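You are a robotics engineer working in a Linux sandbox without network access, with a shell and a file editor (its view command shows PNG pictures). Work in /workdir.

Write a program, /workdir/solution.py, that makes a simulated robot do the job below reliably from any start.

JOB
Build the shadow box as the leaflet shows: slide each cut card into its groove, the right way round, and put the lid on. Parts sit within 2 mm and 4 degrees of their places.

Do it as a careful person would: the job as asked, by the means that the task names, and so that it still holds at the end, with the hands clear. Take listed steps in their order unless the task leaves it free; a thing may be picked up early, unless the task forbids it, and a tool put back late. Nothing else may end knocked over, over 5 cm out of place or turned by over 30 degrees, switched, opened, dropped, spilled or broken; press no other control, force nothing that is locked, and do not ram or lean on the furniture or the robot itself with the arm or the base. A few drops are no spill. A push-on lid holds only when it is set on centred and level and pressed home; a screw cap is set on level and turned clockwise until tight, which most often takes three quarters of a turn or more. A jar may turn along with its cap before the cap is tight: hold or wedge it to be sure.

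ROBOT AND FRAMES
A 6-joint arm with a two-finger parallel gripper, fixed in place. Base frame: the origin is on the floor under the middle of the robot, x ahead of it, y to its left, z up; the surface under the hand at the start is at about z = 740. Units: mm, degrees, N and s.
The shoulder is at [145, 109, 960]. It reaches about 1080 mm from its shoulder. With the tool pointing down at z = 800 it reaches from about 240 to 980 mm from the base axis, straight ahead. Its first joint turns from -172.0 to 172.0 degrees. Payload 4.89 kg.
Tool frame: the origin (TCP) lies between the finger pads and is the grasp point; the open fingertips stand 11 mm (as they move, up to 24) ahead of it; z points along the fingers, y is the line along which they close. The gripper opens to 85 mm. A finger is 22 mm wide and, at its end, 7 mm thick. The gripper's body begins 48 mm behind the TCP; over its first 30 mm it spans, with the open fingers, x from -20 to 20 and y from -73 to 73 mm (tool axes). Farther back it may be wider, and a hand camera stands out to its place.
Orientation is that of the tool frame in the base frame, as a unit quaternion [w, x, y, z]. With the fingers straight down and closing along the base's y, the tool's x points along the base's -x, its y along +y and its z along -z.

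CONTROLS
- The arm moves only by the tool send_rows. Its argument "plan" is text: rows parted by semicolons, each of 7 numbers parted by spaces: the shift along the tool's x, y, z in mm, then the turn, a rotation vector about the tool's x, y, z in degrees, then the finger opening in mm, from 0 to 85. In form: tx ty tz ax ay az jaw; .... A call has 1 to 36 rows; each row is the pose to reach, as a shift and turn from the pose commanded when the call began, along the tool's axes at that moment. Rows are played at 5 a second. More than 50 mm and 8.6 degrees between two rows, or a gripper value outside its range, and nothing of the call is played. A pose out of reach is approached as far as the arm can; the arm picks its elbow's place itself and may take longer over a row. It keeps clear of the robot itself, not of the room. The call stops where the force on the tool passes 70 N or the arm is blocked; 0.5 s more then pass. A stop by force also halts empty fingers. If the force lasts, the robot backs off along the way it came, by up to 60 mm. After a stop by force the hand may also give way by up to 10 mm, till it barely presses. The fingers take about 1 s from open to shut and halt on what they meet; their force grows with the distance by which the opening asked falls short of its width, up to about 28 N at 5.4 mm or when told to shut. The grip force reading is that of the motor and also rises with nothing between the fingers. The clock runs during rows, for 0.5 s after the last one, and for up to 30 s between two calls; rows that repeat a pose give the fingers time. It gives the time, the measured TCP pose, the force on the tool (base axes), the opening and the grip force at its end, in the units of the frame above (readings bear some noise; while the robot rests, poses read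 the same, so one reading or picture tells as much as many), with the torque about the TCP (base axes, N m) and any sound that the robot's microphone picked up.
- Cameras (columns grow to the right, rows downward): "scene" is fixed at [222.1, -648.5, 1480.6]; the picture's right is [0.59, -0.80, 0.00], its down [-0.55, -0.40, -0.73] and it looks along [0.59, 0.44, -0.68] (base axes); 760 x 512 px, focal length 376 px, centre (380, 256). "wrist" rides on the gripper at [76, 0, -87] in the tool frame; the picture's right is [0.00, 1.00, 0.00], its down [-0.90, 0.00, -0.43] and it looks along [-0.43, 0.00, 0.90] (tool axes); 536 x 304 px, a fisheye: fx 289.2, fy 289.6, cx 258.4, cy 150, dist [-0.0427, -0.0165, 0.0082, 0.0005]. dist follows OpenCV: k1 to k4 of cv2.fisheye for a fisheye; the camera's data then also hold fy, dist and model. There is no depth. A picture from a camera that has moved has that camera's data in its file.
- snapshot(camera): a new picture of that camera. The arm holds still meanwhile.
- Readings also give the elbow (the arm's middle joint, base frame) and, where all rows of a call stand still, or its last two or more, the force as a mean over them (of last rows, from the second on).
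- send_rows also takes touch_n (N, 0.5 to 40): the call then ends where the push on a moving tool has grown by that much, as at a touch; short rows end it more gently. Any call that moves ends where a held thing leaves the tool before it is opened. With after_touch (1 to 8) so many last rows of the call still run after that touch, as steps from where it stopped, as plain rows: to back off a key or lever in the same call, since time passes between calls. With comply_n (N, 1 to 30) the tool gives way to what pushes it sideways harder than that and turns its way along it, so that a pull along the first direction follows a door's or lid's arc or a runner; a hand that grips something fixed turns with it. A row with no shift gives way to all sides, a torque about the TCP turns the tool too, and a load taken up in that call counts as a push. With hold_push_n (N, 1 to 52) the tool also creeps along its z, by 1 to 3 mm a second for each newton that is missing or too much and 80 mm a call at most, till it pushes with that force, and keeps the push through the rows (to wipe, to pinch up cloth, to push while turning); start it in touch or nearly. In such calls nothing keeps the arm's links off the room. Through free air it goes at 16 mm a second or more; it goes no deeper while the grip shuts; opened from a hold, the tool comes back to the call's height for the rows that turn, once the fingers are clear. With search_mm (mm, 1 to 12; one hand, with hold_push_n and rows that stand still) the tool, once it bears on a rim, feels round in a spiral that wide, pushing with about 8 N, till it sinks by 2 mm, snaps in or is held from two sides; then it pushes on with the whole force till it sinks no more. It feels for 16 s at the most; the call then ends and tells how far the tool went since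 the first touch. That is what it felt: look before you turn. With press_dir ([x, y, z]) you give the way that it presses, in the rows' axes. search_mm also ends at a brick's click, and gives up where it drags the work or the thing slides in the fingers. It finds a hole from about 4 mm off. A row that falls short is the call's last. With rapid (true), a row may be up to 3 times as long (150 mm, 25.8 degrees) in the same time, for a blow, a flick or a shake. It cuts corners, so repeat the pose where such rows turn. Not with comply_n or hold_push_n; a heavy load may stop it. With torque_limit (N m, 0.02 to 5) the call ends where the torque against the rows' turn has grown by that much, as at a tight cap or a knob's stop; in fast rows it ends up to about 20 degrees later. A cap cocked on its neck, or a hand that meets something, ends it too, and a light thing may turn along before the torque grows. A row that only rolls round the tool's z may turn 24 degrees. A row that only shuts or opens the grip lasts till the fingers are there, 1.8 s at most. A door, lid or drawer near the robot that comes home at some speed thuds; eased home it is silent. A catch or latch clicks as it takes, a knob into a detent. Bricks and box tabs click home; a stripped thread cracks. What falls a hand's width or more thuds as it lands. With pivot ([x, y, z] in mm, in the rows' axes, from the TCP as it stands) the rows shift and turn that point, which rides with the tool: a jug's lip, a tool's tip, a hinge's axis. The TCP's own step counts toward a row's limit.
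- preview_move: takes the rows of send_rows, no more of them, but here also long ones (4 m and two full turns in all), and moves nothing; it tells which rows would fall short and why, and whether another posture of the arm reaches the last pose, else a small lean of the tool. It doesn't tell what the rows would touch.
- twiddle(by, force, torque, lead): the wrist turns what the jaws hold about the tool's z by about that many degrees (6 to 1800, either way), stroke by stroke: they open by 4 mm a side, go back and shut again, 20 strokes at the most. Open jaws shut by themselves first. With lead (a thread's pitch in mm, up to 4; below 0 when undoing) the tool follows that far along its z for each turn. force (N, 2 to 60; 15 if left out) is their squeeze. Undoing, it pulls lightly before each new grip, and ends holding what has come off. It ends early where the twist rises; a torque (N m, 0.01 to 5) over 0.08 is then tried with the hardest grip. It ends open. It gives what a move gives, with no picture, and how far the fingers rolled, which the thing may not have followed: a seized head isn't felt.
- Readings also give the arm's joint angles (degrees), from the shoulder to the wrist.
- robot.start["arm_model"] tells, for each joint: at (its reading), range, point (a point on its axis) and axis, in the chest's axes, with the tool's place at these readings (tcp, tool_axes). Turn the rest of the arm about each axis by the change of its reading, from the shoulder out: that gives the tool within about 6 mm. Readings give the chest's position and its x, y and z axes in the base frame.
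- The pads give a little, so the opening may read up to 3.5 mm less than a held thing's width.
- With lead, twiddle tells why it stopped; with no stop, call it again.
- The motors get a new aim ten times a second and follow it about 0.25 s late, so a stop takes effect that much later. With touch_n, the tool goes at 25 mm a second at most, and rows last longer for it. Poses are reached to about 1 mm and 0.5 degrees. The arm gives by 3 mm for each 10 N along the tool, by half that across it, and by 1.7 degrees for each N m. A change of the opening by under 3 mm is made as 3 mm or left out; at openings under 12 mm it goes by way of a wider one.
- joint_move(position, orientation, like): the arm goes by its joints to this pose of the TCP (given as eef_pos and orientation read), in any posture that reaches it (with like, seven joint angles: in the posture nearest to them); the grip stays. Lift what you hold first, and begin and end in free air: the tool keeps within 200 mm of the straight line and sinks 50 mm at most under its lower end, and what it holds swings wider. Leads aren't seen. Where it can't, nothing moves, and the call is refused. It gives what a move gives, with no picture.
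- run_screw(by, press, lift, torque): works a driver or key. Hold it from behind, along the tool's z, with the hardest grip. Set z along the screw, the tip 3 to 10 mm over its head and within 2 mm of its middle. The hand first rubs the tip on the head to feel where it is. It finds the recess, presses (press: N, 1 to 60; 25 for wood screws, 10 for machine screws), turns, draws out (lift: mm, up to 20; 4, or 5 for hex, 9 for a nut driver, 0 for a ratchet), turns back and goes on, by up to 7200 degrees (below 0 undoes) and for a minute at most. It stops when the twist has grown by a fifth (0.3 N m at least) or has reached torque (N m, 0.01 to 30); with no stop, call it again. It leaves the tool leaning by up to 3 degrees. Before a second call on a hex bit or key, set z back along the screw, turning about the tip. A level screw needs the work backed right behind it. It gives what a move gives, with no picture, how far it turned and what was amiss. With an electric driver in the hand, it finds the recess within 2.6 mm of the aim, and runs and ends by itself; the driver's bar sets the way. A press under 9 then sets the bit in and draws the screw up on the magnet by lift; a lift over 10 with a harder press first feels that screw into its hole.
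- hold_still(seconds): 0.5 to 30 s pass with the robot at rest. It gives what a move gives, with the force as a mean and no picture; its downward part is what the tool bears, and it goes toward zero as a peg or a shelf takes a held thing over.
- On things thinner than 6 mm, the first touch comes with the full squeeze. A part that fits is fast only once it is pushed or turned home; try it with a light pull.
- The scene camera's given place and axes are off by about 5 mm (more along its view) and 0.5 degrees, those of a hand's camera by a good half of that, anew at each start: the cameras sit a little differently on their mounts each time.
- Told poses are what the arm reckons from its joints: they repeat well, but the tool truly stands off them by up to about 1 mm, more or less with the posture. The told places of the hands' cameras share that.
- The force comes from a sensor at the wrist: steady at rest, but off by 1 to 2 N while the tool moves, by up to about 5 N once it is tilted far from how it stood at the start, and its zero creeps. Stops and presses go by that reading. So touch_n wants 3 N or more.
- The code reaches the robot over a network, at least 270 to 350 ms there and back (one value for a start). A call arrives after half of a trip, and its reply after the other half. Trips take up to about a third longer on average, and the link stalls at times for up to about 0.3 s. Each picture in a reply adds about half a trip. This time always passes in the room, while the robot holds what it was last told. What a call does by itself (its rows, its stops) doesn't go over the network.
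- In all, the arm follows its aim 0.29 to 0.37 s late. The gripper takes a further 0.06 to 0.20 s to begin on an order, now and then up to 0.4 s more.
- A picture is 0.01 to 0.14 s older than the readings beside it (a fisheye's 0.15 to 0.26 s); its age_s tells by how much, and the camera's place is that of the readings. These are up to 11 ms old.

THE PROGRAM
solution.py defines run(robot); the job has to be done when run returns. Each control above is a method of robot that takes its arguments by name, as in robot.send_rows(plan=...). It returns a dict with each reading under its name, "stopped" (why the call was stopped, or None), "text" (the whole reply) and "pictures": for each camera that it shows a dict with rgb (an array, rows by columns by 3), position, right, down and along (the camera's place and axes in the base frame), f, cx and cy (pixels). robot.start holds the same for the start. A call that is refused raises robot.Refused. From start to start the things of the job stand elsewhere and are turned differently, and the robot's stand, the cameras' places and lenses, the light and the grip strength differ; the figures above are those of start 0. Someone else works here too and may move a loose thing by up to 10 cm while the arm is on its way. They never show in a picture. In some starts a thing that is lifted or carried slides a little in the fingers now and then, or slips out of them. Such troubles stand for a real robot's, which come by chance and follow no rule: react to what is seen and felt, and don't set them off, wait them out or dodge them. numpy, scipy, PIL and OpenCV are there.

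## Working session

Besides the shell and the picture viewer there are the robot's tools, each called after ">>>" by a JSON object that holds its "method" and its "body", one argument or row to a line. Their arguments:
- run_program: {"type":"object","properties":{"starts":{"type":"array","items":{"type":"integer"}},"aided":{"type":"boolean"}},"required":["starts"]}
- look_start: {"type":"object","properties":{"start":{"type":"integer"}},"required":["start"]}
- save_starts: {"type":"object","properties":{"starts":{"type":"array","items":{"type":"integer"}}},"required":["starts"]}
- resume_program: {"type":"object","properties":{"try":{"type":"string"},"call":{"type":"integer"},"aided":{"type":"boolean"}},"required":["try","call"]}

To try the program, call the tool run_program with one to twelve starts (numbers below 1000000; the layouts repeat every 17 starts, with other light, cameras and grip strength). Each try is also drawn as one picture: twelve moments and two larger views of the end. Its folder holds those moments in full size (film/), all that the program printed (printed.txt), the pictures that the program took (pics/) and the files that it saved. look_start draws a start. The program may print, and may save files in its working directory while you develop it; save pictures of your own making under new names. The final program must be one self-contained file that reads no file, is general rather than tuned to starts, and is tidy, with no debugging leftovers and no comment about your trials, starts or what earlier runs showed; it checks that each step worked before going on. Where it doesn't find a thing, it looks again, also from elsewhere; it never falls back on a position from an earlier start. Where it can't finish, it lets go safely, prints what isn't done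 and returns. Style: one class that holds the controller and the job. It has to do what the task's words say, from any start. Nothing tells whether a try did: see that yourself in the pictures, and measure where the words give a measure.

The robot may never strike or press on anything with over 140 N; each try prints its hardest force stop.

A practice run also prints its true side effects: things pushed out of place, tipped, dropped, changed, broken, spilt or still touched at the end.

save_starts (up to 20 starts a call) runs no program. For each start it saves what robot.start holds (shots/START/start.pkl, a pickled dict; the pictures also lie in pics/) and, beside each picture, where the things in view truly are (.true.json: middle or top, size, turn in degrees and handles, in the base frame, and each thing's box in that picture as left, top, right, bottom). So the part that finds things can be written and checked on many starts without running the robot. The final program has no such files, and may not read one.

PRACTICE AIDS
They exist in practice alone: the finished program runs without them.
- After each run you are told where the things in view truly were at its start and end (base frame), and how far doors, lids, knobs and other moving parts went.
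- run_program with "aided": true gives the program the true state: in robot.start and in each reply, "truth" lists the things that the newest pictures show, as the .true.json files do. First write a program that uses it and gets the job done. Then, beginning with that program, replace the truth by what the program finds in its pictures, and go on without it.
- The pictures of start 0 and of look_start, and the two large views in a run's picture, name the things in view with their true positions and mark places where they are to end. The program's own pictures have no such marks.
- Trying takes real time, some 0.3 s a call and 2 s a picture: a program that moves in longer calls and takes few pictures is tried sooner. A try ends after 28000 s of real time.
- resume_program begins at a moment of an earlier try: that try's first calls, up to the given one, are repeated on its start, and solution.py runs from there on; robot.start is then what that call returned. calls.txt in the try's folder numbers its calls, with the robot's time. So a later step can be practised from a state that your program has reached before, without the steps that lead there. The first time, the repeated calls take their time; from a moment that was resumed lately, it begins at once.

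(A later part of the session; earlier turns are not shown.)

```bash
cd /workdir && cat src/20_vision.py src/30_find.py
```

```text
    # ---------------------------------------------------------------- pictures

    def look(self, camera="wrist"):
        return self.view(self.robot.snapshot(camera=camera)["pictures"][camera])

    def view(self, picture):
        """A picture made ready for use: evened in brightness, with its camera's pose."""
        view = dict(picture)
        image = cv2.GaussianBlur(picture["rgb"].astype(np.float32), (0, 0), 0.6)
        view["image"] = image / max(np.percentile(image.mean(2), 75), 1.0)
        view["pose"] = self.framed(picture["position"], picture["right"], picture["along"])
        view["on_hand"] = picture.get("model") == "fisheye"
        view["hand"] = self.hand_boxes(self.measured(), self.reply["gripper_width"], 2.0)
        return view

    def hand_boxes(self, tool, width, margin):
        """Boxes round the fingers, their links and the gripper's body."""
        inner = width / 2 - margin
        tip = FINGERTIP - 13 * (width / 85) ** 2
        parts = [(11, inner, inner + 7 + 2 * margin, tip - 9, tip),
                 (11, inner, inner + 15 + 2 * margin, tip - 40, tip - 8),
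                 (18, inner - 15, inner + 40 + 2 * margin, tip - 85, tip - 38)]
        boxes = [self.box(tool, (-x - margin, side * y0, z0), (x + margin, side * y1, z1 + margin))
                 for x, y0, y1, z0, z1 in parts for side in (-1, 1)]
        return boxes + [self.box(tool, (-40, -45, -250), (40, 45, -75))]

    def camera(self, view):
        return view["pose"] @ self.mount if view["on_hand"] else view["pose"]

    def project(self, view, points, nudge=np.eye(4)):
        """The pixels at which points show."""
        local = self.carry(np.linalg.inv(self.camera(view) @ nudge), points)
        radius = np.hypot(local[..., 0], local[..., 1]) + 1e-9
        if view["on_hand"]:
            angle = np.minimum(np.arctan2(radius, local[..., 2]), 1.4)
            scale = angle * np.polyval([*view["dist"][::-1], 1], angle * angle) / radius
        else:
            scale = 1 / np.maximum(local[..., 2], 1.0)
        focal = (view["f"], view.get("fy", view["f"]))
        return local[..., :2] * scale[..., None] * focal + (view["cx"], view["cy"])

    def shows(self, view, points, boxes=()):
        """Which points are in the picture, and hidden neither by the hand nor by the boxes."""
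        pixels = self.project(view, points)
        rows, columns = view["image"].shape[:2]
        inside = ((pixels > 4) & (pixels < (columns - 5, rows - 5))).all(-1)
        if view["on_hand"]:
            inside &= np.linalg.norm(pixels - (view["cx"], view["cy"]), axis=-1) < 0.95 * view["f"]
        return inside & (self.covered(points, self.camera(view)[:3, 3], [*view["hand"], *boxes]) == 0)

    @staticmethod
    def sample(image, pixels):
        """The image's values at the pixels."""
        flat = pixels.reshape(-1, 2).astype(np.float32)
        padded = np.resize(flat, (len(flat) // 1024 + 1, 1024, 2))
        values = cv2.remap(image, padded, None, cv2.INTER_LINEAR, borderMode=cv2.BORDER_REPLICATE)
        return values.reshape(-1, *image.shape[2:])[:len(flat)].reshape(
            pixels.shape[:-1] + image.shape[2:])

    def colour(self, view, points):
        return self.sample(view["image"], self.project(view, points))

    def find_oblongs(self, view, likeness, height, size, middle, span, boxes=()):
        """Level oblongs of a size that stand out by their likeness: (contrast, pose), best first."""
        cell, rim = size[1] / 45, 20.0
        ticks = np.arange(-span, span, cell)
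        x, y = np.meshgrid(middle[0] + ticks, middle[1] + ticks)
        ground = np.dstack([x, y, np.full_like(x, height)])
        seen = self.shows(view, ground, boxes).astype(np.float32)
        values = likeness(self.colour(view, ground)).astype(np.float32) * seen
        half = int(np.hypot(size[0] / 2 + rim, size[1] / 2 + rim) / cell) + 1
        u, v = np.meshgrid(*[np.arange(-half, half + 1) * cell] * 2)
        best, turns = np.full(x.shape, -1.0), np.zeros(x.shape)
        for turn in range(0, 180, 3):
            c, s = np.cos(np.radians(turn)), np.sin(np.radians(turn))
            out = np.maximum(abs(u * c + v * s) - size[0] / 2, abs(v * c - u * s) - size[1] / 2)
            means = []
            for region, prior in ((out < 0, 0.0), ((out < 0) & (out > -rim), 0.0),
                                  ((out > 0) & (out < rim), 1.0)):
                kernel = (region / region.sum()).astype(np.float32)
                total, share = (cv2.filter2D(layer, -1, kernel, borderType=cv2.BORDER_CONSTANT)
                                for layer in (values, seen))
                means.append((total + 0.1 * prior) / (share + 0.1))
            contrast = (means[0] + means[1]) / 2 - means[2]
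            turns[contrast > best] = turn
            best = np.maximum(best, contrast)
        found = []
        for _ in range(3):
            at = np.unravel_index(best.argmax(), best.shape)
            found.append((best[at], self.pose(ground[at], turns[at] * Z)))
            best[np.hypot(x - x[at], y - y[at]) < size[1] / 2] = -1
        return found

    @staticmethod
    def edge(start, end, bright=(0, 0, 0), spacing=5.0):
        """Rows of point, direction and brighter side (zero if unknown) along a straight edge."""
        start, way = np.array(start, float), np.subtract(end, start)
        length = np.linalg.norm(way)
        count = max(2, int(length / spacing))
        points = start + (np.arange(count)[:, None] + 0.5) / count * way
        return np.hstack([points, np.tile([*way / length, *bright], (count, 1))])

    def edge_steps(self, view, pose, edges, reach):
        """Pixels and normals of a thing's edge points, and the picture's step along each normal."""
        points, tangents, bright = np.split(edges, 3, axis=1)
        pixels, along, lit = (self.project(view, self.carry(pose, points + 0.5 * way))
                              for way in (0, tangents, bright))
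        along = (along - pixels) / (np.linalg.norm(along - pixels, axis=1, keepdims=True) + 1e-9)
        normals = along[:, ::-1] * (1, -1)
        normals[((lit - pixels) * normals).sum(1) < 0] *= -1
        offsets = np.arange(-reach - 1, reach + 1.01, 0.25)
        line = pixels[:, None] + offsets[:, None] * normals[:, None]
        colours = np.mean([self.sample(view["image"], line + k * along[:, None])
                           for k in (-1.5, 0, 1.5)], axis=0)
        change = colours[:, 8:] - colours[:, :-8]
        steps = np.where(bright.any(1)[:, None], change.mean(2), np.sqrt((change ** 2).mean(2)))
        return pixels, normals, offsets[4:-4], steps

    def fit(self, views, edges_of, pose, spread, reaches=(5, 3, 2, 2), apart=None):
        """Fits a thing's edges to the pictures; gives its pose and the share of edges found.

        spread is how far the pose may be off (mm and degrees, along its own axes). With apart,
        the poses that the views give each by itself, the hand camera's mount is fitted too.
        """
        calibrate = apart is not None
        spread = np.r_[spread, [3, 3, 3, 0.3, 0.3, 0.3]][:12 if calibrate else 6]
        first, values, share = pose, np.zeros(len(spread)), 0.0
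        mount = self.mount
        for reach in reaches:
            matches, count = [], 0
            for view, guess in zip(views, apart or itertools.repeat(pose)):
                edges = edges_of(view, guess)
                if len(edges):
                    pixels, normals, offsets, steps = self.edge_steps(view, guess, edges, reach)
                    peak = (steps * (1 - 0.4 * (offsets / reach) ** 2)).argmax(1)
                    good = (steps[np.arange(len(peak)), peak] > 0.04) & (abs(offsets[peak]) < reach)
                    found = pixels + offsets[peak][:, None] * normals
                    matches.append((view, edges[good, :3], found[good], normals[good]))
                    count += len(edges)
            if sum(len(match[1]) for match in matches) < 10:
                return pose, 0.0
            apart = None

            def misses(values):
                trial = first @ self.pose(values[:3], values[3:6])
                nudge = np.eye(4)
                if calibrate:
                    nudge = np.linalg.inv(self.mount) @ mount @ self.pose(values[6:9], values[9:])
                return np.concatenate([
                    ((self.project(view, self.carry(trial, points), nudge) - found) * normals).sum(1)
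                    for view, points, found, normals in matches])

            for _ in range(4):
                miss = misses(values)
                slopes = np.column_stack([(misses(values + 0.01 * axis) - miss) / 0.01
                                          for axis in np.eye(len(values))])
                weighted = slopes.T / (1 + (miss / max(reach / 4, np.median(abs(miss)))) ** 2)
                values = values - np.linalg.solve(weighted @ slopes + np.diag(spread ** -2.0),
                                                  weighted @ miss + values / spread ** 2)
            share = (abs(misses(values)) < 1).sum() / count
            pose = first @ self.pose(values[:3], values[3:6])
            if calibrate:
                self.mount = mount @ self.pose(values[6:9], values[9:])
        return pose, share

    def best_nearby(self, views, edges_of, pose, moves, width):
        """The score of the best of some moves from a guessed pose, and the pose that it gives."""
        trials = pose @ moves
        scores, count = np.zeros(len(trials)), 1
        for view in views:
            points, tangents, bright = np.split(edges_of(view, pose), 3, axis=1)
            sight = self.carry(np.linalg.inv(pose), self.camera(view)[:3, 3]) - points
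            across = np.cross(tangents, sight)
            across /= np.linalg.norm(across, axis=1, keepdims=True) + 1e-9
            across[(across * bright).sum(1) < 0] *= -1
            light, dark = (self.colour(view, self.carry(trials, points + side * across))
                           for side in (width, -width))
            steps = np.where(bright.any(1), (light - dark).mean(2),
                             np.sqrt(((light - dark) ** 2).mean(2)))
            scores += np.tanh(steps / 0.2).sum(1)
            count += len(points)
        return scores.max() / count, trials[scores.argmax()]

    def grid(self, x, y, step, turns=(0,)):
        """Level moves: shifts of up to x and y either way, each with the turns about z."""
        shifts = itertools.product(np.arange(-x, x + 0.1, step), np.arange(-y, y + 0.1, step))
        return np.array([self.pose((*shift, 0), turn * Z) for shift in shifts for turn in turns])

    # ---------------------------------------------------------------- the things' shapes

    def case_boxes(self, case, margin):
        """The case's walls and floor, grown by a margin."""
        parts = [((side * RIB_X, -CASE_Y, 0), (side * CASE_X, CASE_Y, CASE_TOP)) for side in (-1, 1)]
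        parts += [((-CASE_X, BACK_Y, 0), (CASE_X, CASE_Y, CASE_TOP)),
                  ((-CASE_X, -CASE_Y, 0), (CASE_X, CASE_Y, CASE_FLOOR))]
        return [self.box(case, np.minimum(a, b) - margin, np.maximum(a, b) + margin)
                for a, b in parts]

    def card_boxes(self):
        """The solid parts of the cards whose places are known."""
        boxes = []
        for number, pose in self.cards.items():
            cut = np.array(CUTS[number])
            solid = CARD_TOP if number == BLUE else np.percentile(cut[:, 1], 60 if number < 4 else 30)
            parts = [(-CARD_X, CARD_X, 0, solid), (-CARD_X, CARD_X, cut[:, 1].max(), CARD_TOP),
                     (-CARD_X, -62, 0, CARD_TOP), (62, CARD_X, 0, CARD_TOP)]
            boxes += [self.box(pose, (x0, -1.5, z0), (x1, 1.5, z1)) for x0, x1, z0, z1 in parts]
        return boxes

    def holder_boxes(self):
        return [self.box(self.board @ self.pose((x, y, HOLDER_HALF[2])), -HOLDER_HALF, HOLDER_HALF)
                for x, y in HOLDERS]

    def solid_boxes(self):
        """The board, and whatever is known to stand on it."""
        half = np.array([*BOARD_SIZE, 0]) / 2
        boxes = [self.box(self.board, BOARD_MIDDLE_Y * Y - half - BOARD_THICK * Z,
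                          BOARD_MIDDLE_Y * Y + half)]
        if self.lid is not None:
            boxes += [self.box(self.lid, (-LID_X, -LID_Y, 0), (LID_X, LID_Y, LID_TOP)),
                      self.box(self.lid, (-11, -11, 0), (11, 11, KNOB_TOP))]
        return boxes + self.case_boxes(self.case, 0) + self.holder_boxes() + self.card_boxes()

    @staticmethod
    def card_points(number, step):
        """Points spread over a card's solid parts."""
        cut = np.array(CUTS[number], np.float32)
        return np.array([(x, 0, z) for x in np.linspace(-CARD_X + 4, CARD_X - 4, int(140 / step) + 1)
                         for z in np.linspace(5, CARD_TOP - 5, int(90 / step) + 1)
                         if number == BLUE or cv2.pointPolygonTest(cut, (x, z), True) < -2])

    def case_edges(self, view, case):
        """The case's edges that a view shows against a surely lighter or darker ground."""
        eye = self.carry(np.linalg.inv(case), self.camera(view)[:3, 3])
        top, edges = CASE_TOP, []
        if eye[1] < CASE_Y:
            edges.append(self.edge((-CASE_X, CASE_Y, top), (CASE_X, CASE_Y, top), Y))
        edges.append(self.edge((-50, -CASE_Y, CASE_FLOOR * (eye[1] > -CASE_Y)),
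                               (50, -CASE_Y, CASE_FLOOR * (eye[1] > -CASE_Y)), -Y))
        for side in (-1, 1):
            outer, wall, rib = side * CASE_X, side * WALL_X, side * RIB_X
            if side * eye[0] < CASE_X:
                edges.append(self.edge((outer, -CASE_Y, top), (outer, CASE_Y, top), side * X))
            for end in (-1, 1):
                if (side * eye[0] > CASE_X) != (end * eye[1] > CASE_Y):
                    edges.append(self.edge((outer, end * CASE_Y, 15), (outer, end * CASE_Y, top),
                                           side * X + end * Y))
            for number in range(len(ORDER)):
                y = GROOVE_Y - PITCH * number
                edges.append(self.edge((wall, y + MOUTH, top), (wall, y + PITCH - MOUTH - 1, top),
                                       -side * X, 3.0))
                for end in (-1, 1):
                    edges.append(self.edge((wall, y + end * MOUTH, top), (rib, y + end * MOUTH, top),
                                           end * Y))
                    if side * eye[0] < 20 and number >= self.seated:
                        edges.append(self.edge((rib, y + end * GROOVE_HALF, 30),
                                               (rib, y + end * GROOVE_HALF, top - 15), end * Y, 12.0))
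        edges = np.vstack(edges)
        boxes = self.case_boxes(case, -0.7) + self.card_boxes()
        return edges[self.shows(view, self.carry(case, edges[:, :3]), boxes)]

    def outline(self, corners, eye, outward):
        """A card's edges round a closed line, each on the face where it bounds the card's image."""
        corners, edges = np.array([(x, 0, z) for x, z in corners], float), []
        for start, end in zip(corners, np.roll(corners, -1, axis=0)):
            open_side = outward * np.cross(Y, end - start)
            face = -np.sign(eye[1]) * np.sign(open_side @ (eye - start)) * CARD_THICK / 2 * Y
            edges.append(self.edge(start + face, end + face))
        return np.vstack(edges)

    def card_edges(self, view, card, number, rim=True):
        """The edges that a view shows of a card's cut-out or moon, and of its rim."""
        eye = self.carry(np.linalg.inv(card), self.camera(view)[:3, 3])
        edges = [np.zeros((0, 9))]
        if number != BLUE or eye[1] < 0:
            edges.append(self.outline(CUTS[number], eye, -1))
        if rim:
            edges.append(self.outline(RIM, eye, 1))
        edges = np.vstack(edges)
        boxes = self.case_boxes(self.case, -0.7) + self.holder_boxes() + self.card_boxes()
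        return edges[self.shows(view, self.carry(card, edges[:, :3]), boxes)]

    def lid_edges(self, view, lid, boxes=()):
        """The lid's outline in a view: its upper edges, or the lower ones where a side shows."""
        eye = self.carry(np.linalg.inv(lid), self.camera(view)[:3, 3])
        edges = []
        for out, along in ((LID_X * X, LID_Y * Y), (LID_Y * Y, LID_X * X)):
            for middle in (out, -out):
                height = (0 if (eye - middle) @ middle > 0 else LID_TOP) * Z
                edges.append(self.edge(middle - along + height, middle + along + height,
                                       middle / np.linalg.norm(middle)))
        edges = np.vstack(edges)
        return edges[self.shows(view, self.carry(lid, edges[:, :3]), boxes)]


    # ---------------------------------------------------------------- finding the things

    @staticmethod
    def wooden(colours):
        """How much colours look like wood rather than the grey table, from 0 to 1."""
        warmth = (colours[..., 0] - colours[..., 2]) / (colours.sum(-1) + 0.05)
        return np.clip((warmth - 0.05) / 0.08, 0, 1)

    def board_colour(self, view):
        points = self.carry(self.board, [(x, y, 0) for x in range(-340, 341, 20)
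                                         for y in range(-170, 111, 20)])
        colours = self.colour(view, points[self.shows(view, points)])
        return np.median(colours[colours[:, 0] >= np.median(colours[:, 0])], axis=0)

    def find_case(self):
        """Finds the board, by the scene camera or else by the hand's, and the case on it."""
        for heading in (None, 0, -45, 45):
            if heading is None:
                view = self.look("scene")
            else:
                self.board = self.pose(TABLE_Z * Z, (heading - 90) * Z)
                view = self.look_from(self.eyeing(self.board, (0, 450, 550), (0, 700, 0)))
            for contrast, guess in self.find_boards(view, (650, 0), 700):
                if contrast > 0.25 and 400 < np.hypot(*guess[:2, 3]) < 1000:
                    if guess[:2, 1] @ guess[:2, 3] < 0:
                        guess = guess @ self.pose(turn=180 * Z)
                    self.board = guess @ self.pose(-BOARD_MIDDLE_Y * Y)
                    overview = self.look_from(self.overview())
                    if self.case_shows(overview):
                        return overview
        raise RuntimeError("the case is nowhere to be seen")

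    def find_boards(self, view, middle, span):
        return self.find_oblongs(view, self.wooden, TABLE_Z + BOARD_THICK, BOARD_SIZE, middle, span)

    def overview(self, x=0.0):
        return self.eyeing(self.board, (x, -60, 480), (x, 10, 0))

    def case_shows(self, view):
        """Looks for the case on the board in a picture from above, and takes its pose if there."""
        board = self.find_boards(view, self.board[:2, 3], 300)[0][1]
        moves = self.grid(30, 30, 3, (-4, -2, 0, 2, 4))
        _, guess = max((self.best_nearby([view], self.case_edges,
                                         board @ self.pose(turn=turn * Z)
                                         @ self.pose(-BOARD_MIDDLE_Y * Y), moves, 2.5)
                        for turn in (0, 180)), key=lambda found: found[0])
        case, share = self.fit([view], self.case_edges, guess, (10, 10, 0.01, 0.01, 0.01, 3))
        self.note("case", share, case)  # DEV
        if share > 0.62:
            self.board = self.case = case
        return share > 0.62

    def measure_case(self, views):
        """Fits the case's pose and the hand camera's mount to pictures from several sides."""
        moves = self.grid(15, 15, 1.5)
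        apart = [self.fit([view], self.case_edges,
                          self.best_nearby([view], self.case_edges, self.case, moves, 1.2)[1],
                          (10, 10, 5, 0.5, 0.5, 2)) for view in views]
        views, poses = zip(*[(view, pose) for view, (pose, share) in zip(views, apart) if share > 0.6])
        case, share = self.fit(views, self.case_edges, self.case, (10, 10, 0.3, 0.05, 0.05, 3),
                               (3, 3, 2, 2), poses)
        self.note("cal", np.array([a[1] for a in apart]), share, case, self.between(np.eye(4), self.mount))  # DEV
        if len(views) < 5 or share < 0.7:
            raise RuntimeError("the case could not be measured")
        self.board = self.case = case

    def follow_case(self, view):
        """Takes up a shift of the case that a picture shows."""
        guess = self.best_nearby([view], self.case_edges, self.case, self.grid(6, 6, 1.5), 1.2)[1]
        case, share = self.fit([view], self.case_edges, guess, (3, 3, 0.01, 0.01, 0.01, 1), (3, 2, 2))
        self.note("follow", share, self.between(self.case, case))  # DEV
        if share > 0.6:
            self.case = case
            self.cards.update({number: self.seat(number) for number in range(self.seated)})
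        return share > 0.6

    def seat(self, number):
        return self.case @ self.pose((0, GROOVE_Y - PITCH * number, CASE_FLOOR))

    def survey(self):
        """Finds and measures the case, and tells by their colours which card is in which holder."""
        views = [self.find_case()]
        stands = [(-230, -90), (-230, 50), (230, 60)]
        fronts = [self.look_at_front(self.board @ self.pose((x, y, 0))) for x, y in stands]
        for place, x in (((0, -10, 170), X), ((0, -30, 190), -Y), ((0, -10, 280), -X),
                         ((0, -10, 170), -X)):
            views.append(self.look_from(self.case @ self.framed(place, x, -Z)))
        self.measure_case(views + fronts)
        holders = [self.board @ self.pose((x, y, 0)) for x, y in HOLDERS]
        top_bar = [(x, 0, z) for x in range(-60, 61, 5) for z in (89, 92, 95)]
        costs = []
        for holder, place in zip(holders, HOLDERS):
            view = fronts[np.linalg.norm(np.subtract(stands, place), axis=1).argmin()]
            colour = np.median(self.colour(view, self.carry(holder, top_bar)), axis=0)
            costs.append(np.linalg.norm(np.log(colour / self.board_colour(view) / COLOURS), axis=1))
        self.note("colours", np.array(costs).min(1), np.array(costs).argmin(1))  # DEV
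        for holder, number in zip(*linear_sum_assignment(costs)):
            self.homes[number] = self.cards[number] = holders[holder]

    def card_at(self, view, number, guess, spread):
        """The card's pose near a guess, if a picture shows it there and the right way round."""
        def cut_of(view, card):
            return self.card_edges(view, card, number, rim=False)

        card, share = self.fit([view], lambda view, card: self.card_edges(view, card, number), guess,
                               spread, (4, 3, 2, 2))
        straight, mirrored = (self.best_nearby([view], cut_of, pose, self.grid(1.5, 1.5, 0.75), 1.5)[0]
                              for pose in (card, card @ self.pose(turn=180 * Z)))
        self.note("card", number, share, straight, mirrored, self.between(guess, card))  # DEV
        return card if share > 0.68 and straight > max(mirrored - 0.05, 0.3) else None

    def card_in_holder(self, number):
        """The card's pose if a picture shows it standing in its holder."""
        view = self.look_at_front(self.homes[number])
        guess = self.best_nearby([view], lambda view, card: self.card_edges(view, card, number),
                                 self.homes[number], self.grid(60, 0, 1.5), 1.5)[1]
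        card = self.card_at(view, number, guess, (5, 0.5, 0.5, 1.5, 1, 0.5))
        return None if card is None else self.levelled(card)

    def card_sits(self, number):
        """Whether a picture shows the card at the bottom of its groove."""
        view = self.look_at_front(self.seat(number))
        self.follow_case(view)
        return self.is_seated(number, self.card_at(view, number, self.seat(number),
                                                   (0.3, 0.2, 2, 0.3, 0.3, 0.1)))

    def is_seated(self, number, card):
        return card is not None and np.abs(self.between(self.seat(number), card)).max() < 2.5

    def spot_lid(self, view, middle, span, height=0.0):
        """The lid's pose if a picture from above shows it at about that height over the board."""
        pine = self.board_colour(view)
        boxes = [] if height else [self.box(self.case, (-CASE_X - 3, -CASE_Y - 3, 0),
                                            (CASE_X + 3, CASE_Y + 3, CASE_TOP))]

        def likeness(colours):
            """The lid's wood is darker than the board's, and less green."""
            ratio = np.log((colours + 0.01) / pine)
            return np.clip(-ratio.mean(-1) / 0.2, 0, 1) * np.clip(ratio @ (10, -20, 10) - 1, 0, 1)

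        def edges_of(view, lid):
            return self.lid_edges(view, lid, boxes)

        for contrast, spot in self.find_oblongs(view, likeness, self.board[2, 3] + height + LID_TOP,
                                                (2 * LID_X, 2 * LID_Y), middle[:2, 3], span, boxes):
            if spot[:3, 0] @ self.board[:3, 0] < 0:
                spot = spot @ self.pose(turn=180 * Z)
            lid, share = self.fit([view], edges_of, spot @ self.pose(-LID_TOP * Z),
                                  (5, 5, 3, 1, 1, 3), (6, 4, 2, 2))
            self.note("lid", contrast, share, lid)  # DEV
            if contrast > 0.45 and share > 0.65:
                return lid
        return None

    def find_lid(self):
        """Finds the lid from above, and measures it from right over its knob."""
        for x in (120, 0, 240, -150):
            lid = self.spot_lid(self.look_from(self.overview(x)), self.board, 450)
            for _ in range(3):
                if lid is None:
                    break
                over = self.levelled(lid)
                lid = self.spot_lid(self.look_from(over @ self.framed((0, 0, 180), -Y, -Z)), over, 230)
                if lid is not None and np.linalg.norm(self.between(over, lid)[:2]) < 15:
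                    return lid
        raise RuntimeError("the lid is nowhere to be seen")
```

```bash
cd /workdir && cat src/35_search.py src/37_plan.py src/40_job.py
```

```text
    # ---------------------------------------------------------------- finding a fallen card

    def card_map(self, view, number):
        """Per pixel: how far off the card's tint shows, how far one sees, and whether it tells."""
        rows, columns = view["image"].shape[:2]
        slope = (np.dstack(np.meshgrid(range(columns), range(rows))) - (view["cx"], view["cy"])
                 ) / (view["f"], view["fy"])
        radius, angles = np.linalg.norm(slope, axis=2) + 1e-9, np.linspace(0, 1.4, 50)
        angle = np.interp(radius, angles * np.polyval([*view["dist"][::-1], 1], angles ** 2), angles)
        rays = np.dstack([slope * (np.sin(angle) / radius)[..., None], np.cos(angle)])[::2, ::2]
        eye, far = self.camera(view)[:3, 3], self.carry(self.camera(view), 1000 * rays)
        top = self.box(self.board, (-500, -230, -BOARD_THICK), (500, 500, -BOARD_THICK - 1))
        depth, to_table = (cv2.resize(1000 * (1 - self.covered(far, eye, boxes)), (columns, rows),
                                      interpolation=cv2.INTER_NEAREST)
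                           for boxes in (view["hand"] + self.solid_boxes(), [top]))
        ratio = np.log((view["image"] + 0.02) / (self.board_colour(view) + 0.02))
        tint = ratio @ np.column_stack([(Z - X) / 2 ** 0.5, (X - 2 * Y + Z) / 6 ** 0.5, (X + Y + Z) / 3])
        low, high = TINTS[number]
        alike = ((tint > low) & (tint < high)).all(2)
        tells = np.ones_like(alike)
        if number == SILVER:    # a mirror: as grey as the table, or as dark as the case
            table = cv2.dilate(depth, np.ones((7, 7))) > 999
            tells = np.where(table, ~alike, tint[..., 2] > low[2] + 0.4) | alike & ~table
            alike |= ((cv2.erode(depth, np.ones((7, 7))) > 999) & (to_table < 999)
                      & (abs(tint - 0.05 * X) < (0.12, 0.07, 0.6)).all(2))
        depth[(radius > 0.95) | (cv2.erode(depth, np.ones((7, 7))) < 150)] = 0
        depth[[0, -1]] = depth[:, [0, -1]] = 0
        off = cv2.distanceTransform(1 - cv2.medianBlur(alike.astype(np.uint8), 3), cv2.DIST_L2, 3)
        return np.dstack([off, depth, tells]).astype(np.float32)

    def read_map(self, view, points):
        """For points: how many pixels off the card's tint, which are seen, and where tint tells."""
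        off, depth, tells = np.moveaxis(self.sample(view["map"], self.project(view, points)), -1, 0)
        return off, np.linalg.norm(self.camera(view)[:3, 3] - points, axis=-1) < depth + 4, tells

    def card_scores(self, views, poses, points, edges, blur):
        """How well poses cover the card's tint, and lay its edges on edges in the pictures."""
        across = np.cross(Y, edges[:, 3:6]) * (1 + blur)
        points, left, right = (self.carry(poses, part)
                               for part in (points, edges[:, :3] + across, edges[:, :3] - across))
        scores = -1.0 * len(views) * (points[..., 2] < TABLE_Z - 2).mean(1)
        for view in views:
            sight = self.camera(view)[:3, 3] - points.mean(1)
            facing = abs((sight * poses[:, :3, 1]).sum(1)) / np.linalg.norm(sight, axis=1) + 0.1
            off, seen, tells = self.read_map(view, points)
            steps = np.linalg.norm(self.colour(view, left) - self.colour(view, right), axis=-1)
            scores += facing * ((seen * tells * (np.exp(-off / blur) - 0.45)).mean(1)
                                + (self.read_map(view, left)[1] * (np.tanh(steps / 0.25) - 0.4)).mean(1))
        return scores / len(views)

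    def card_guesses(self, views, points, count=6000):
        """Poses through spots in space at which the pictures agree on the card's tint."""
        spots = np.mgrid[-420:420:5, -260:260:5, -10:240:5].reshape(3, -1).T
        spots, votes = self.carry(self.board, spots), np.zeros(len(spots))
        for view in views:
            off, seen, tells = self.read_map(view, spots)
            votes += seen * tells * np.where(off < 1, 1, np.where(off < 4, 0, -1.5))
        spots = spots[np.argsort(-votes)[:min((votes > 1.4).sum(), 3000)]]
        if len(spots) < 10:
            return np.array([self.board])
        a, b, c = spots[self.random.integers(len(spots), size=(3, 10 * count))]
        normals = np.cross(b - a, c - a)
        sizes = np.linalg.norm(normals, axis=1)
        good = np.argsort((sizes < 500) | (np.linalg.norm([b - a, c - a], axis=2).max(0) > 175),
                          kind="stable")[:count]
        y = (normals[good] + 1e-6) / (sizes[good, None] + 1e-6)
        x = np.cross(y, self.random.normal(size=(count, 3)))
        x /= np.linalg.norm(x, axis=1, keepdims=True)
        poses = self.pose(a[good], np.zeros((count, 3)))
        poses[:, :3, :3] = np.stack([x, y, np.cross(x, y)], axis=2)
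        return poses @ self.pose(-self.random.choice(points, count), np.zeros((count, 3)))

    def card_anywhere(self, views, number):
        """A card's pose, however it lies, from pictures from several sides; or None."""
        for view in views:
            view["map"] = self.card_map(view, number)
        points, middle = self.card_points(number, 13), self.pose(CARD_TOP / 2 * Z)
        edges = np.vstack([self.outline(corners, Z, 1) for corners in (RIM, CUTS[number])])[::3]
        flips = middle @ self.pose(turn=180 * np.eye(4)[:, 1:]) @ np.linalg.inv(middle)
        slots = [*map(self.seat, range(number, len(ORDER))), self.homes[number]]
        poses = np.r_[self.card_guesses(views, points), slots]
        for spread, keep in zip(np.geomspace(12, 0.6, 16), np.geomspace(120, 6, 16)):
            blur = max(spread / 2, 0.7)
            scores = self.card_scores(views, poses, points, edges, blur)
            poses = poses[np.argsort(-scores)[:int(keep)]]
            moves = self.random.normal(size=(2, int(2400 / keep), 3)) * spread
            moves *= self.random.random(moves.shape) < 0.5
            moves = np.r_[flips, middle @ self.pose(moves[0], 0.7 * moves[1]) @ np.linalg.inv(middle)]
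            trials = poses[:, None] @ moves
            scores = self.card_scores(views, trials.reshape(-1, 4, 4), points, edges, blur)
            poses = trials[range(len(poses)), scores.reshape(len(poses), -1).argmax(1)]
        best = poses[self.card_scores(views, poses, points, edges, 0.7).argmax()]
        fits = [self.fit(views, lambda view, card: self.card_edges(view, card, number), best @ flip,
                         (3, 3, 3, 2, 2, 2), (3, 3, 2, 2)) for flip in flips]
        counts = [sum(len(self.card_edges(view, card, number)) for view in views) for card, _ in fits]
        card, share = fits[np.argmax([(share - 0.5) * count + 3 * card[2, 2]
                                      for (card, share), count in zip(fits, counts)])]
        self.note("anywhere", scores.max(), np.array([f[1] for f in fits]), card, self.between(best @ middle, fits[0][0] @ middle))  # DEV
        return card if share > 0.5 else None

    def search_card(self, number):
        """Looks all over the board for a card, and anew at the case and the lid."""
        self.ceiling, views = 260.0, []
        for eyes in (((-230, -290, 330), (0, -290, 330), (230, -290, 330), (150, 0, 420), (-150, 0, 420)),
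                     ((-330, -150, 360), (-100, 130, 400), (100, 130, 400), (330, -150, 360))):
            views += [self.look_from(self.eyeing(self.board, eye, (0.8 * eye[0], 5, 30)))
                      for eye in eyes]
            self.follow_case(views[1])
            self.lid = self.spot_lid(views[3], self.board, 450)
            card = self.card_anywhere(views, number)
            if card is not None:
                self.ceiling = max(170.0, self.carry(card, CORNERS)[:, 2].max() - self.board[2, 3] + 50)
                return card
        raise RuntimeError(f"the {ORDER[number]} card is nowhere to be seen")

    # ---------------------------------------------------------------- room for the hand

    def balls(self, tools, jaws):
        """Centres and radii of balls round hand and wrist at tool poses, and which are in reach."""
        x, out, back, radii = FINGER_BALLS.T
        jaws = np.broadcast_to(jaws, len(tools))[:, None]
        parts = [np.dstack(np.broadcast_arrays(x, side * (jaws / 2 + out),
                                               FINGERTIP - 13 * (jaws / 85) ** 2 - back))
                 for side in (-1, 1)]
        centres = [self.carry(tools, part) for part in (*parts, BODY_BALLS[:, :3])]
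        last = tools[:, :3, 3] - 242 * tools[:, :3, 2]
        x, y, _ = (last - SHOULDER).T
        heading = np.arctan2(y, x) - np.arcsin(np.minimum(134 / np.hypot(x, y), 1))
        left = np.column_stack([-np.sin(heading), np.cos(heading), 0 * heading])
        link = np.cross(left, tools[:, :3, 2])
        middle = last + 100 * link / np.linalg.norm(link, axis=1, keepdims=True)
        first = middle - 127 * left
        centres.append(np.stack([last, middle, (middle + first) / 2, first], axis=1))
        return (np.hstack(centres), np.r_[radii, radii, BODY_BALLS[:, 3], 60, 60, 50, 62],
                np.linalg.norm(first - SHOULDER, axis=1) < ARM_LENGTH)

    def room(self, tools, jaws, boxes):
        """How far hand and wrist stay from boxes, table and leaflet; below zero if out of reach."""
        centres, radii, in_reach = self.balls(np.asarray(tools), jaws)
        leaflet = self.box(self.board @ self.pose((0, 135, -BOARD_THICK), -36 * X),
                           (-265, 0, 0), (265, 200, 340))
        distance = centres[..., 2] - TABLE_Z
        for inverse, low, high in [leaflet, *boxes]:
            local = self.carry(inverse, centres)
            outside = np.maximum(np.maximum(low - local, local - high), 0)
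            distance = np.minimum(distance, np.sqrt(np.einsum("pnk,pnk->pn", outside, outside)))
        return np.where(in_reach, (distance - radii).min(1), -1.0)

    def pinches(self, card):
        """Ways to pinch a card's rim, the best first: tool poses, openings, and the card in the tool.

        Where there is no room for the hand in the card's plane, it comes at a slant: the lower
        finger then scoops the rim up.
        """
        spots = [(x, CARD_TOP, 0) for x in (0, -22, 22, -44, 44, -61, 61)]
        spots += [(x, 0, 180) for x in (0, -22, 22, -44, 44, -61, 61)]
        spots += [(side * CARD_X, z, side * 90) for side in (-1, 1) for z in (12, 30, 49, 68, 86)]
        ways = [(x, z, normal + lean, roll, abs(lean) / 50 + (abs(x) + CARD_TOP - z) / 250)
                for x, z, normal in spots for lean in (0, -10, 10, -20, 20, -40, 40) for roll in (0, 180)]
        x, z, way, roll, plain = np.array(ways).T
        rims = (self.pose(np.outer(x, X) + np.outer(z, Z), np.outer(way + 180, Y))
                @ self.pose(turn=np.outer(roll, Z)))
        plain += roll / 900 + 1.5 * ~self.fit_to_insert(np.linalg.inv(rims))
        plain += 1.5 * np.ceil((np.minimum(abs(way), 360 - abs(way)) - 55) / 100)
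        found = []
        for (depth, shallow), (gap, narrow), slant in itertools.product(
                ((GRIP_DEPTH, 0), (20, 0.4), (12, 1.5), (7, 3)), ((14, 0), (7, 0.4), (3.5, 1), (1.2, 3)),
                (0, -12, 12, -24, 24, -36, 36, -48, 48, -58, 58)):
            across = depth * np.tan(np.radians(slant))
            tools = card @ rims @ self.pose(turn=slant * X) @ self.pose((0, across, depth - FINGERTIP))
            tilt = np.degrees(np.arccos(np.clip(-tools[:, 2, 2], -1, 1)))
            costs = plain + shallow + narrow + abs(slant) / 12 + np.maximum(tilt - 45, 0) / 15
            grips = np.linalg.inv(rims @ self.pose((depth - FINGERTIP) * Z))
            jaws = np.full(len(tools), CARD_THICK + 2 * (gap + abs(across)))
            found.append([part[(tilt < 72) & (jaws < 70)] for part in (costs, tools, jaws, grips)])
        costs, *rest = map(np.concatenate, zip(*found))
        return [part[np.argsort(costs)] for part in rest]

    @staticmethod
    def fit_to_insert(grips):
        """Whether a card that is held so can go straight into its groove."""
        tools = np.linalg.inv(grips)
        return (tools[..., 2, 2] < -0.75) & (abs(tools[..., 0, 3]) < 52) & (tools[..., 2, 3] > 70)

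    def way_in(self, tool):
        """The pose from which the tool comes straight on, and more poses to check on the way."""
        before = tool @ self.pose(-50 * Z)
        return [before, *(tool @ self.pose(-back * Z) for back in (8, 16, 30)),
                *(self.shifted(before, up * Z) for up in (20, 45, 80)), self.shifted(tool, 80 * Z)]

    def choose_pinch(self, card):
        """The best pinch that has room and is in reach, or None."""
        tools, jaws, grips = self.pinches(card)
        others = self.solid_boxes()
        boxes = others + [self.box(card, (-CARD_X, -1, 0), (CARD_X, 1, CARD_TOP))]
        for margin, chunk in itertools.product((2.5, 0.3), range(0, len(tools), 300)):
            part = slice(chunk, chunk + 300)
            for k in chunk + np.flatnonzero(self.room(tools[part], jaws[part], boxes) > margin):
                way = self.way_in(tools[k])
                if (self.room(way[:-1], jaws[k], boxes).min() > margin
                        and self.room(way[-1:], 0, others) > 0
                        and self.reaches(*self.on_the_way(way[0]), tools[k])):
                    self.note("pinch", k, margin, jaws[k], tools[k], np.linalg.inv(grips[k])[:3, 2:].T.ravel())  # DEV
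                    return tools[k], jaws[k], grips[k]
        return None

    # ---------------------------------------------------------------- the cards

    def take_card(self, card):
        """Pinches a card and lifts it clear; gives its pose in the tool's frame, or None."""
        pinch = self.choose_pinch(card)
        if pinch is None:
            raise RuntimeError("no pinch")
        tool, jaw, grip = pinch
        before = self.way_in(tool)[0]
        self.travel(self.raised(before, self.ceiling - 30), jaw=jaw)
        if not self.move(before, tool, step=5, touch_n=6):
            self.move(before, step=10)
            return None
        self.set_jaw(0.0)
        x, _, z, _, turn, _ = self.between(self.measured(), tool)
        grip = self.pose((x, 0, z), turn * Y) @ grip
        self.held = tool
        if self.reply["gripper_width"] > 1:
            clear = self.aloft(tool, grip)
            x = self.between(self.board, tool)[0]
            self.move(self.shifted(tool, 80 * Z), self.shifted(clear, (np.clip(x, -185, 185) - x) * X),
                      step=15)
        return grip if self.holding(CARD_THICK) else None

    def aloft(self, tool, grip):
        """The tool pose, lifted till the held card clears everything."""
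        lowest = self.carry(tool @ grip, CORNERS)[:, 2].min()
        return self.raised(tool, CARRY_Z + tool[2, 3] - lowest)

    def carry_over(self, tool, grip):
        """Carries the held card to a place right over a tool pose; tells whether it is still held."""
        poses = self.route(self.on_the_way(self.aloft(tool, grip), CARRY_Z)[1:], 25)
        self.move(*(self.aloft(pose, grip) for pose in poses), step=45)
        return self.holding(CARD_THICK)

    def lean_card(self, grip):
        """Stands the held card against the case's side, as near upright as the hand allows."""
        boxes = self.solid_boxes()
        for turn, facing, y in itertools.product((0, 90, -90, 180), (90, -90), (-30, 30)):
            height = 2 * CARD_X if turn % 180 else CARD_TOP
            card = (self.case @ self.pose((-CASE_X - 32, 0 if turn % 180 else y, 0), 5 * Y)
                    @ self.pose(height / 2 * Z, facing * Z) @ self.pose(turn=turn * Y)
                    @ self.pose(-CARD_TOP / 2 * Z))
            tool = card @ np.linalg.inv(grip)
            way = [self.shifted(tool, up * Z) for up in (-6, 20, 45, 80)]
            if (tool[2, 2] < -0.45 and self.room(way, 14, boxes).min() > 2
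                    and self.reaches(*self.on_the_way(self.aloft(tool, grip)), tool)):
                self.note("lean", turn, facing, y, tool)  # DEV
                if self.carry_over(tool, grip):
                    self.move(way[0], step=5, touch_n=5)
                return
        self.move(self.held, step=5, touch_n=5)

    def insert_card(self, number, grip):
        """Slides the held card into its groove as far as the fingers can go; tells if it went in."""
        def tool_for(x, y, height):
            return self.seat(number) @ self.pose((x, y, height - CASE_FLOOR)) @ np.linalg.inv(grip)

        if not self.carry_over(tool_for(0, 0, CARRY_Z), grip):
            return False
        view = self.look()
        view["hand"].append(self.box(self.measured() @ grip, (-80, -2.5, -30), (80, 2.5, CARD_TOP)))
        self.follow_case(view)
        # The fingers stay above the back wall and the cards behind, where they have room to open.
        tips = CASE_TOP + (3 if number == BLUE else -1) + 11 * abs(grip[2, 0])
        for x, y in ((0, 0), (0, 1.2), (0, -1.2), (3, 0), (-3, 0), (0, 2.4), (0, -2.4)):
            if self.move(tool_for(x, y, CASE_TOP + 6), step=5, touch_n=9):
                self.settle(self.aim, grip)
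            if not self.holding(CARD_THICK):
                return False
            entered = self.move(tool_for(x, y, CASE_TOP - 16), step=2, touch_n=9)
            self.note("insert", x, y, entered)  # DEV
            if entered:
                self.move(tool_for(0, 0, tips + GRIP_DEPTH - CARD_TOP), step=5, touch_n=9)
                return True
            self.move(self.shifted(self.aim, 10 * Z), step=5)
        self.move(self.aloft(self.aim, grip), step=15)
        return False

    def let_go(self, jaw):
        """Opens the fingers where they are and draws them up clear."""
        self.set_jaw(jaw)
        self.held = None
        self.rise(170, step=15)

    def bring_card(self, number, card):
        """Takes a card to its groove, or else to where it is better taken; tells if it then sits."""
        grip = self.take_card(card)
        inserted = grip is not None and self.fit_to_insert(grip) and self.insert_card(number, grip)
        if grip is not None and not inserted and self.holding(CARD_THICK):
            self.lean_card(grip)
        self.let_go(14.0)
        self.ceiling = 170.0 if inserted else 260.0
        return inserted and self.card_sits(number)

    def place_card(self, number):
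        """Brings a card into its groove, and again from wherever it slips to, until it sits."""
        del self.cards[number]
        for _ in range(12):
            card = self.card_in_holder(number)
            if card is None:
                card = self.search_card(number)
            else:
                self.ceiling = 170.0
            if self.is_seated(number, card) or self.bring_card(number, card):
                self.cards[number] = self.seat(number)
                self.seated += 1
                return
        raise RuntimeError(f"the {ORDER[number]} card does not come to sit in its groove")

    # ---------------------------------------------------------------- the lid

    def take_lid(self, lid):
        """Lifts the lid by its knob; gives its pose in the tool's frame, or None if not held."""
        if lid[2, 2] > np.cos(np.radians(2.5)):
            lid = self.levelled(lid)
        tool = lid @ self.framed((0, 0, LID_TOP + 4 + FINGERTIP), -Y, -Z)
        self.travel(self.shifted(tool, 45 * Z), jaw=55.0, height=self.between(self.board, tool)[2] + 45)
        if not self.move(tool, step=5, touch_n=6):
            return None
        self.set_jaw(0.0)
        grip = np.linalg.inv(self.measured()) @ lid
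        grip[1, 3] = 0.0
        self.held = self.aim
        if self.holding(KNOB_WIDTH):
            self.rise(CASE_TOP + 30 + grip[2, 3], step=15)
        return grip if self.holding(KNOB_WIDTH) else None

    def set_lid(self, grip):
        """Carries the held lid over the case and presses it on."""
        def tool_for(x, y, height):
            return self.case @ self.pose((x, y, height)) @ np.linalg.inv(grip)

        self.move(tool_for(0, 0, CASE_TOP + 30), step=25)
        for x, y in ((0, 0), (0, 1.5), (0, -1.5), (1.5, 0), (-1.5, 0)):
            if self.holding(KNOB_WIDTH) and self.move(tool_for(x, y, CASE_TOP + 5), step=5, touch_n=6):
                self.settle(self.aim, grip)
            if not self.holding(KNOB_WIDTH):
                return
            self.move(tool_for(x, y, CASE_TOP - SKIRT - 8), step=2, touch_n=10)
            height = self.between(self.case, self.measured() @ grip)[2]
            self.note("lid height", x, y, height)  # DEV
            if height < CASE_TOP - SKIRT / 2:
                return
            self.move(self.shifted(self.aim, 8 * Z), step=5)

    def lid_on_case(self):
        """The lid's pose if a picture shows it on top of the case."""
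        view = self.look_from(self.case @ self.framed((0, 45, 260), -Y, -Z))
        return self.spot_lid(view, self.case, 230, CASE_TOP - SKIRT)

    def place_lid(self):
        """Puts the lid on, and again from wherever it slips to, until it sits."""
        lid = None
        for _ in range(6):
            if lid is None:
                self.follow_case(self.look_from(self.case @ self.framed((0, -10, 170), -X, -Z)))
                lid = self.find_lid()
            grip = self.take_lid(lid)
            if grip is not None:
                self.set_lid(grip)
            self.let_go(55.0)
            lid = self.lid_on_case() if grip is not None else None
            if lid is not None:
                miss = self.between(self.case @ self.pose((CASE_TOP - SKIRT) * Z), lid)
                self.note("lid miss", miss)  # DEV
                if np.abs(miss[:3]).max() < 3 and np.abs(miss[3:]).max() < 2.5:
                    return
        raise RuntimeError("the lid does not come to sit on the case")

    # ---------------------------------------------------------------- the job

    def give_up(self, reason):
        """Puts back what is held, gets the hand clear and says what is left undone."""
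        if self.held is not None:
            height = max(self.aim[2, 3], self.held[2, 3] + CARRY_Z) - self.board[2, 3]
            self.travel(self.shifted(self.held, 60 * Z), height=height)
            self.move(self.held, step=3, touch_n=5)
            self.let_go(min(self.reply["gripper_width"] + 20, 85))
        undone = [f"the {name} card" for name in ORDER[self.seated:]] + ["the lid"]
        print(f"Stopped: {reason}. Not in place: {', '.join(undone)}.")

    def build(self):
        try:
            self.survey()
            for number in range(len(ORDER)):
                self.place_card(number)
            self.place_lid()
            print("The six cards are in their grooves and the lid is on.")
        except (RuntimeError, self.robot.Refused) as reason:
            self.give_up(reason)
```

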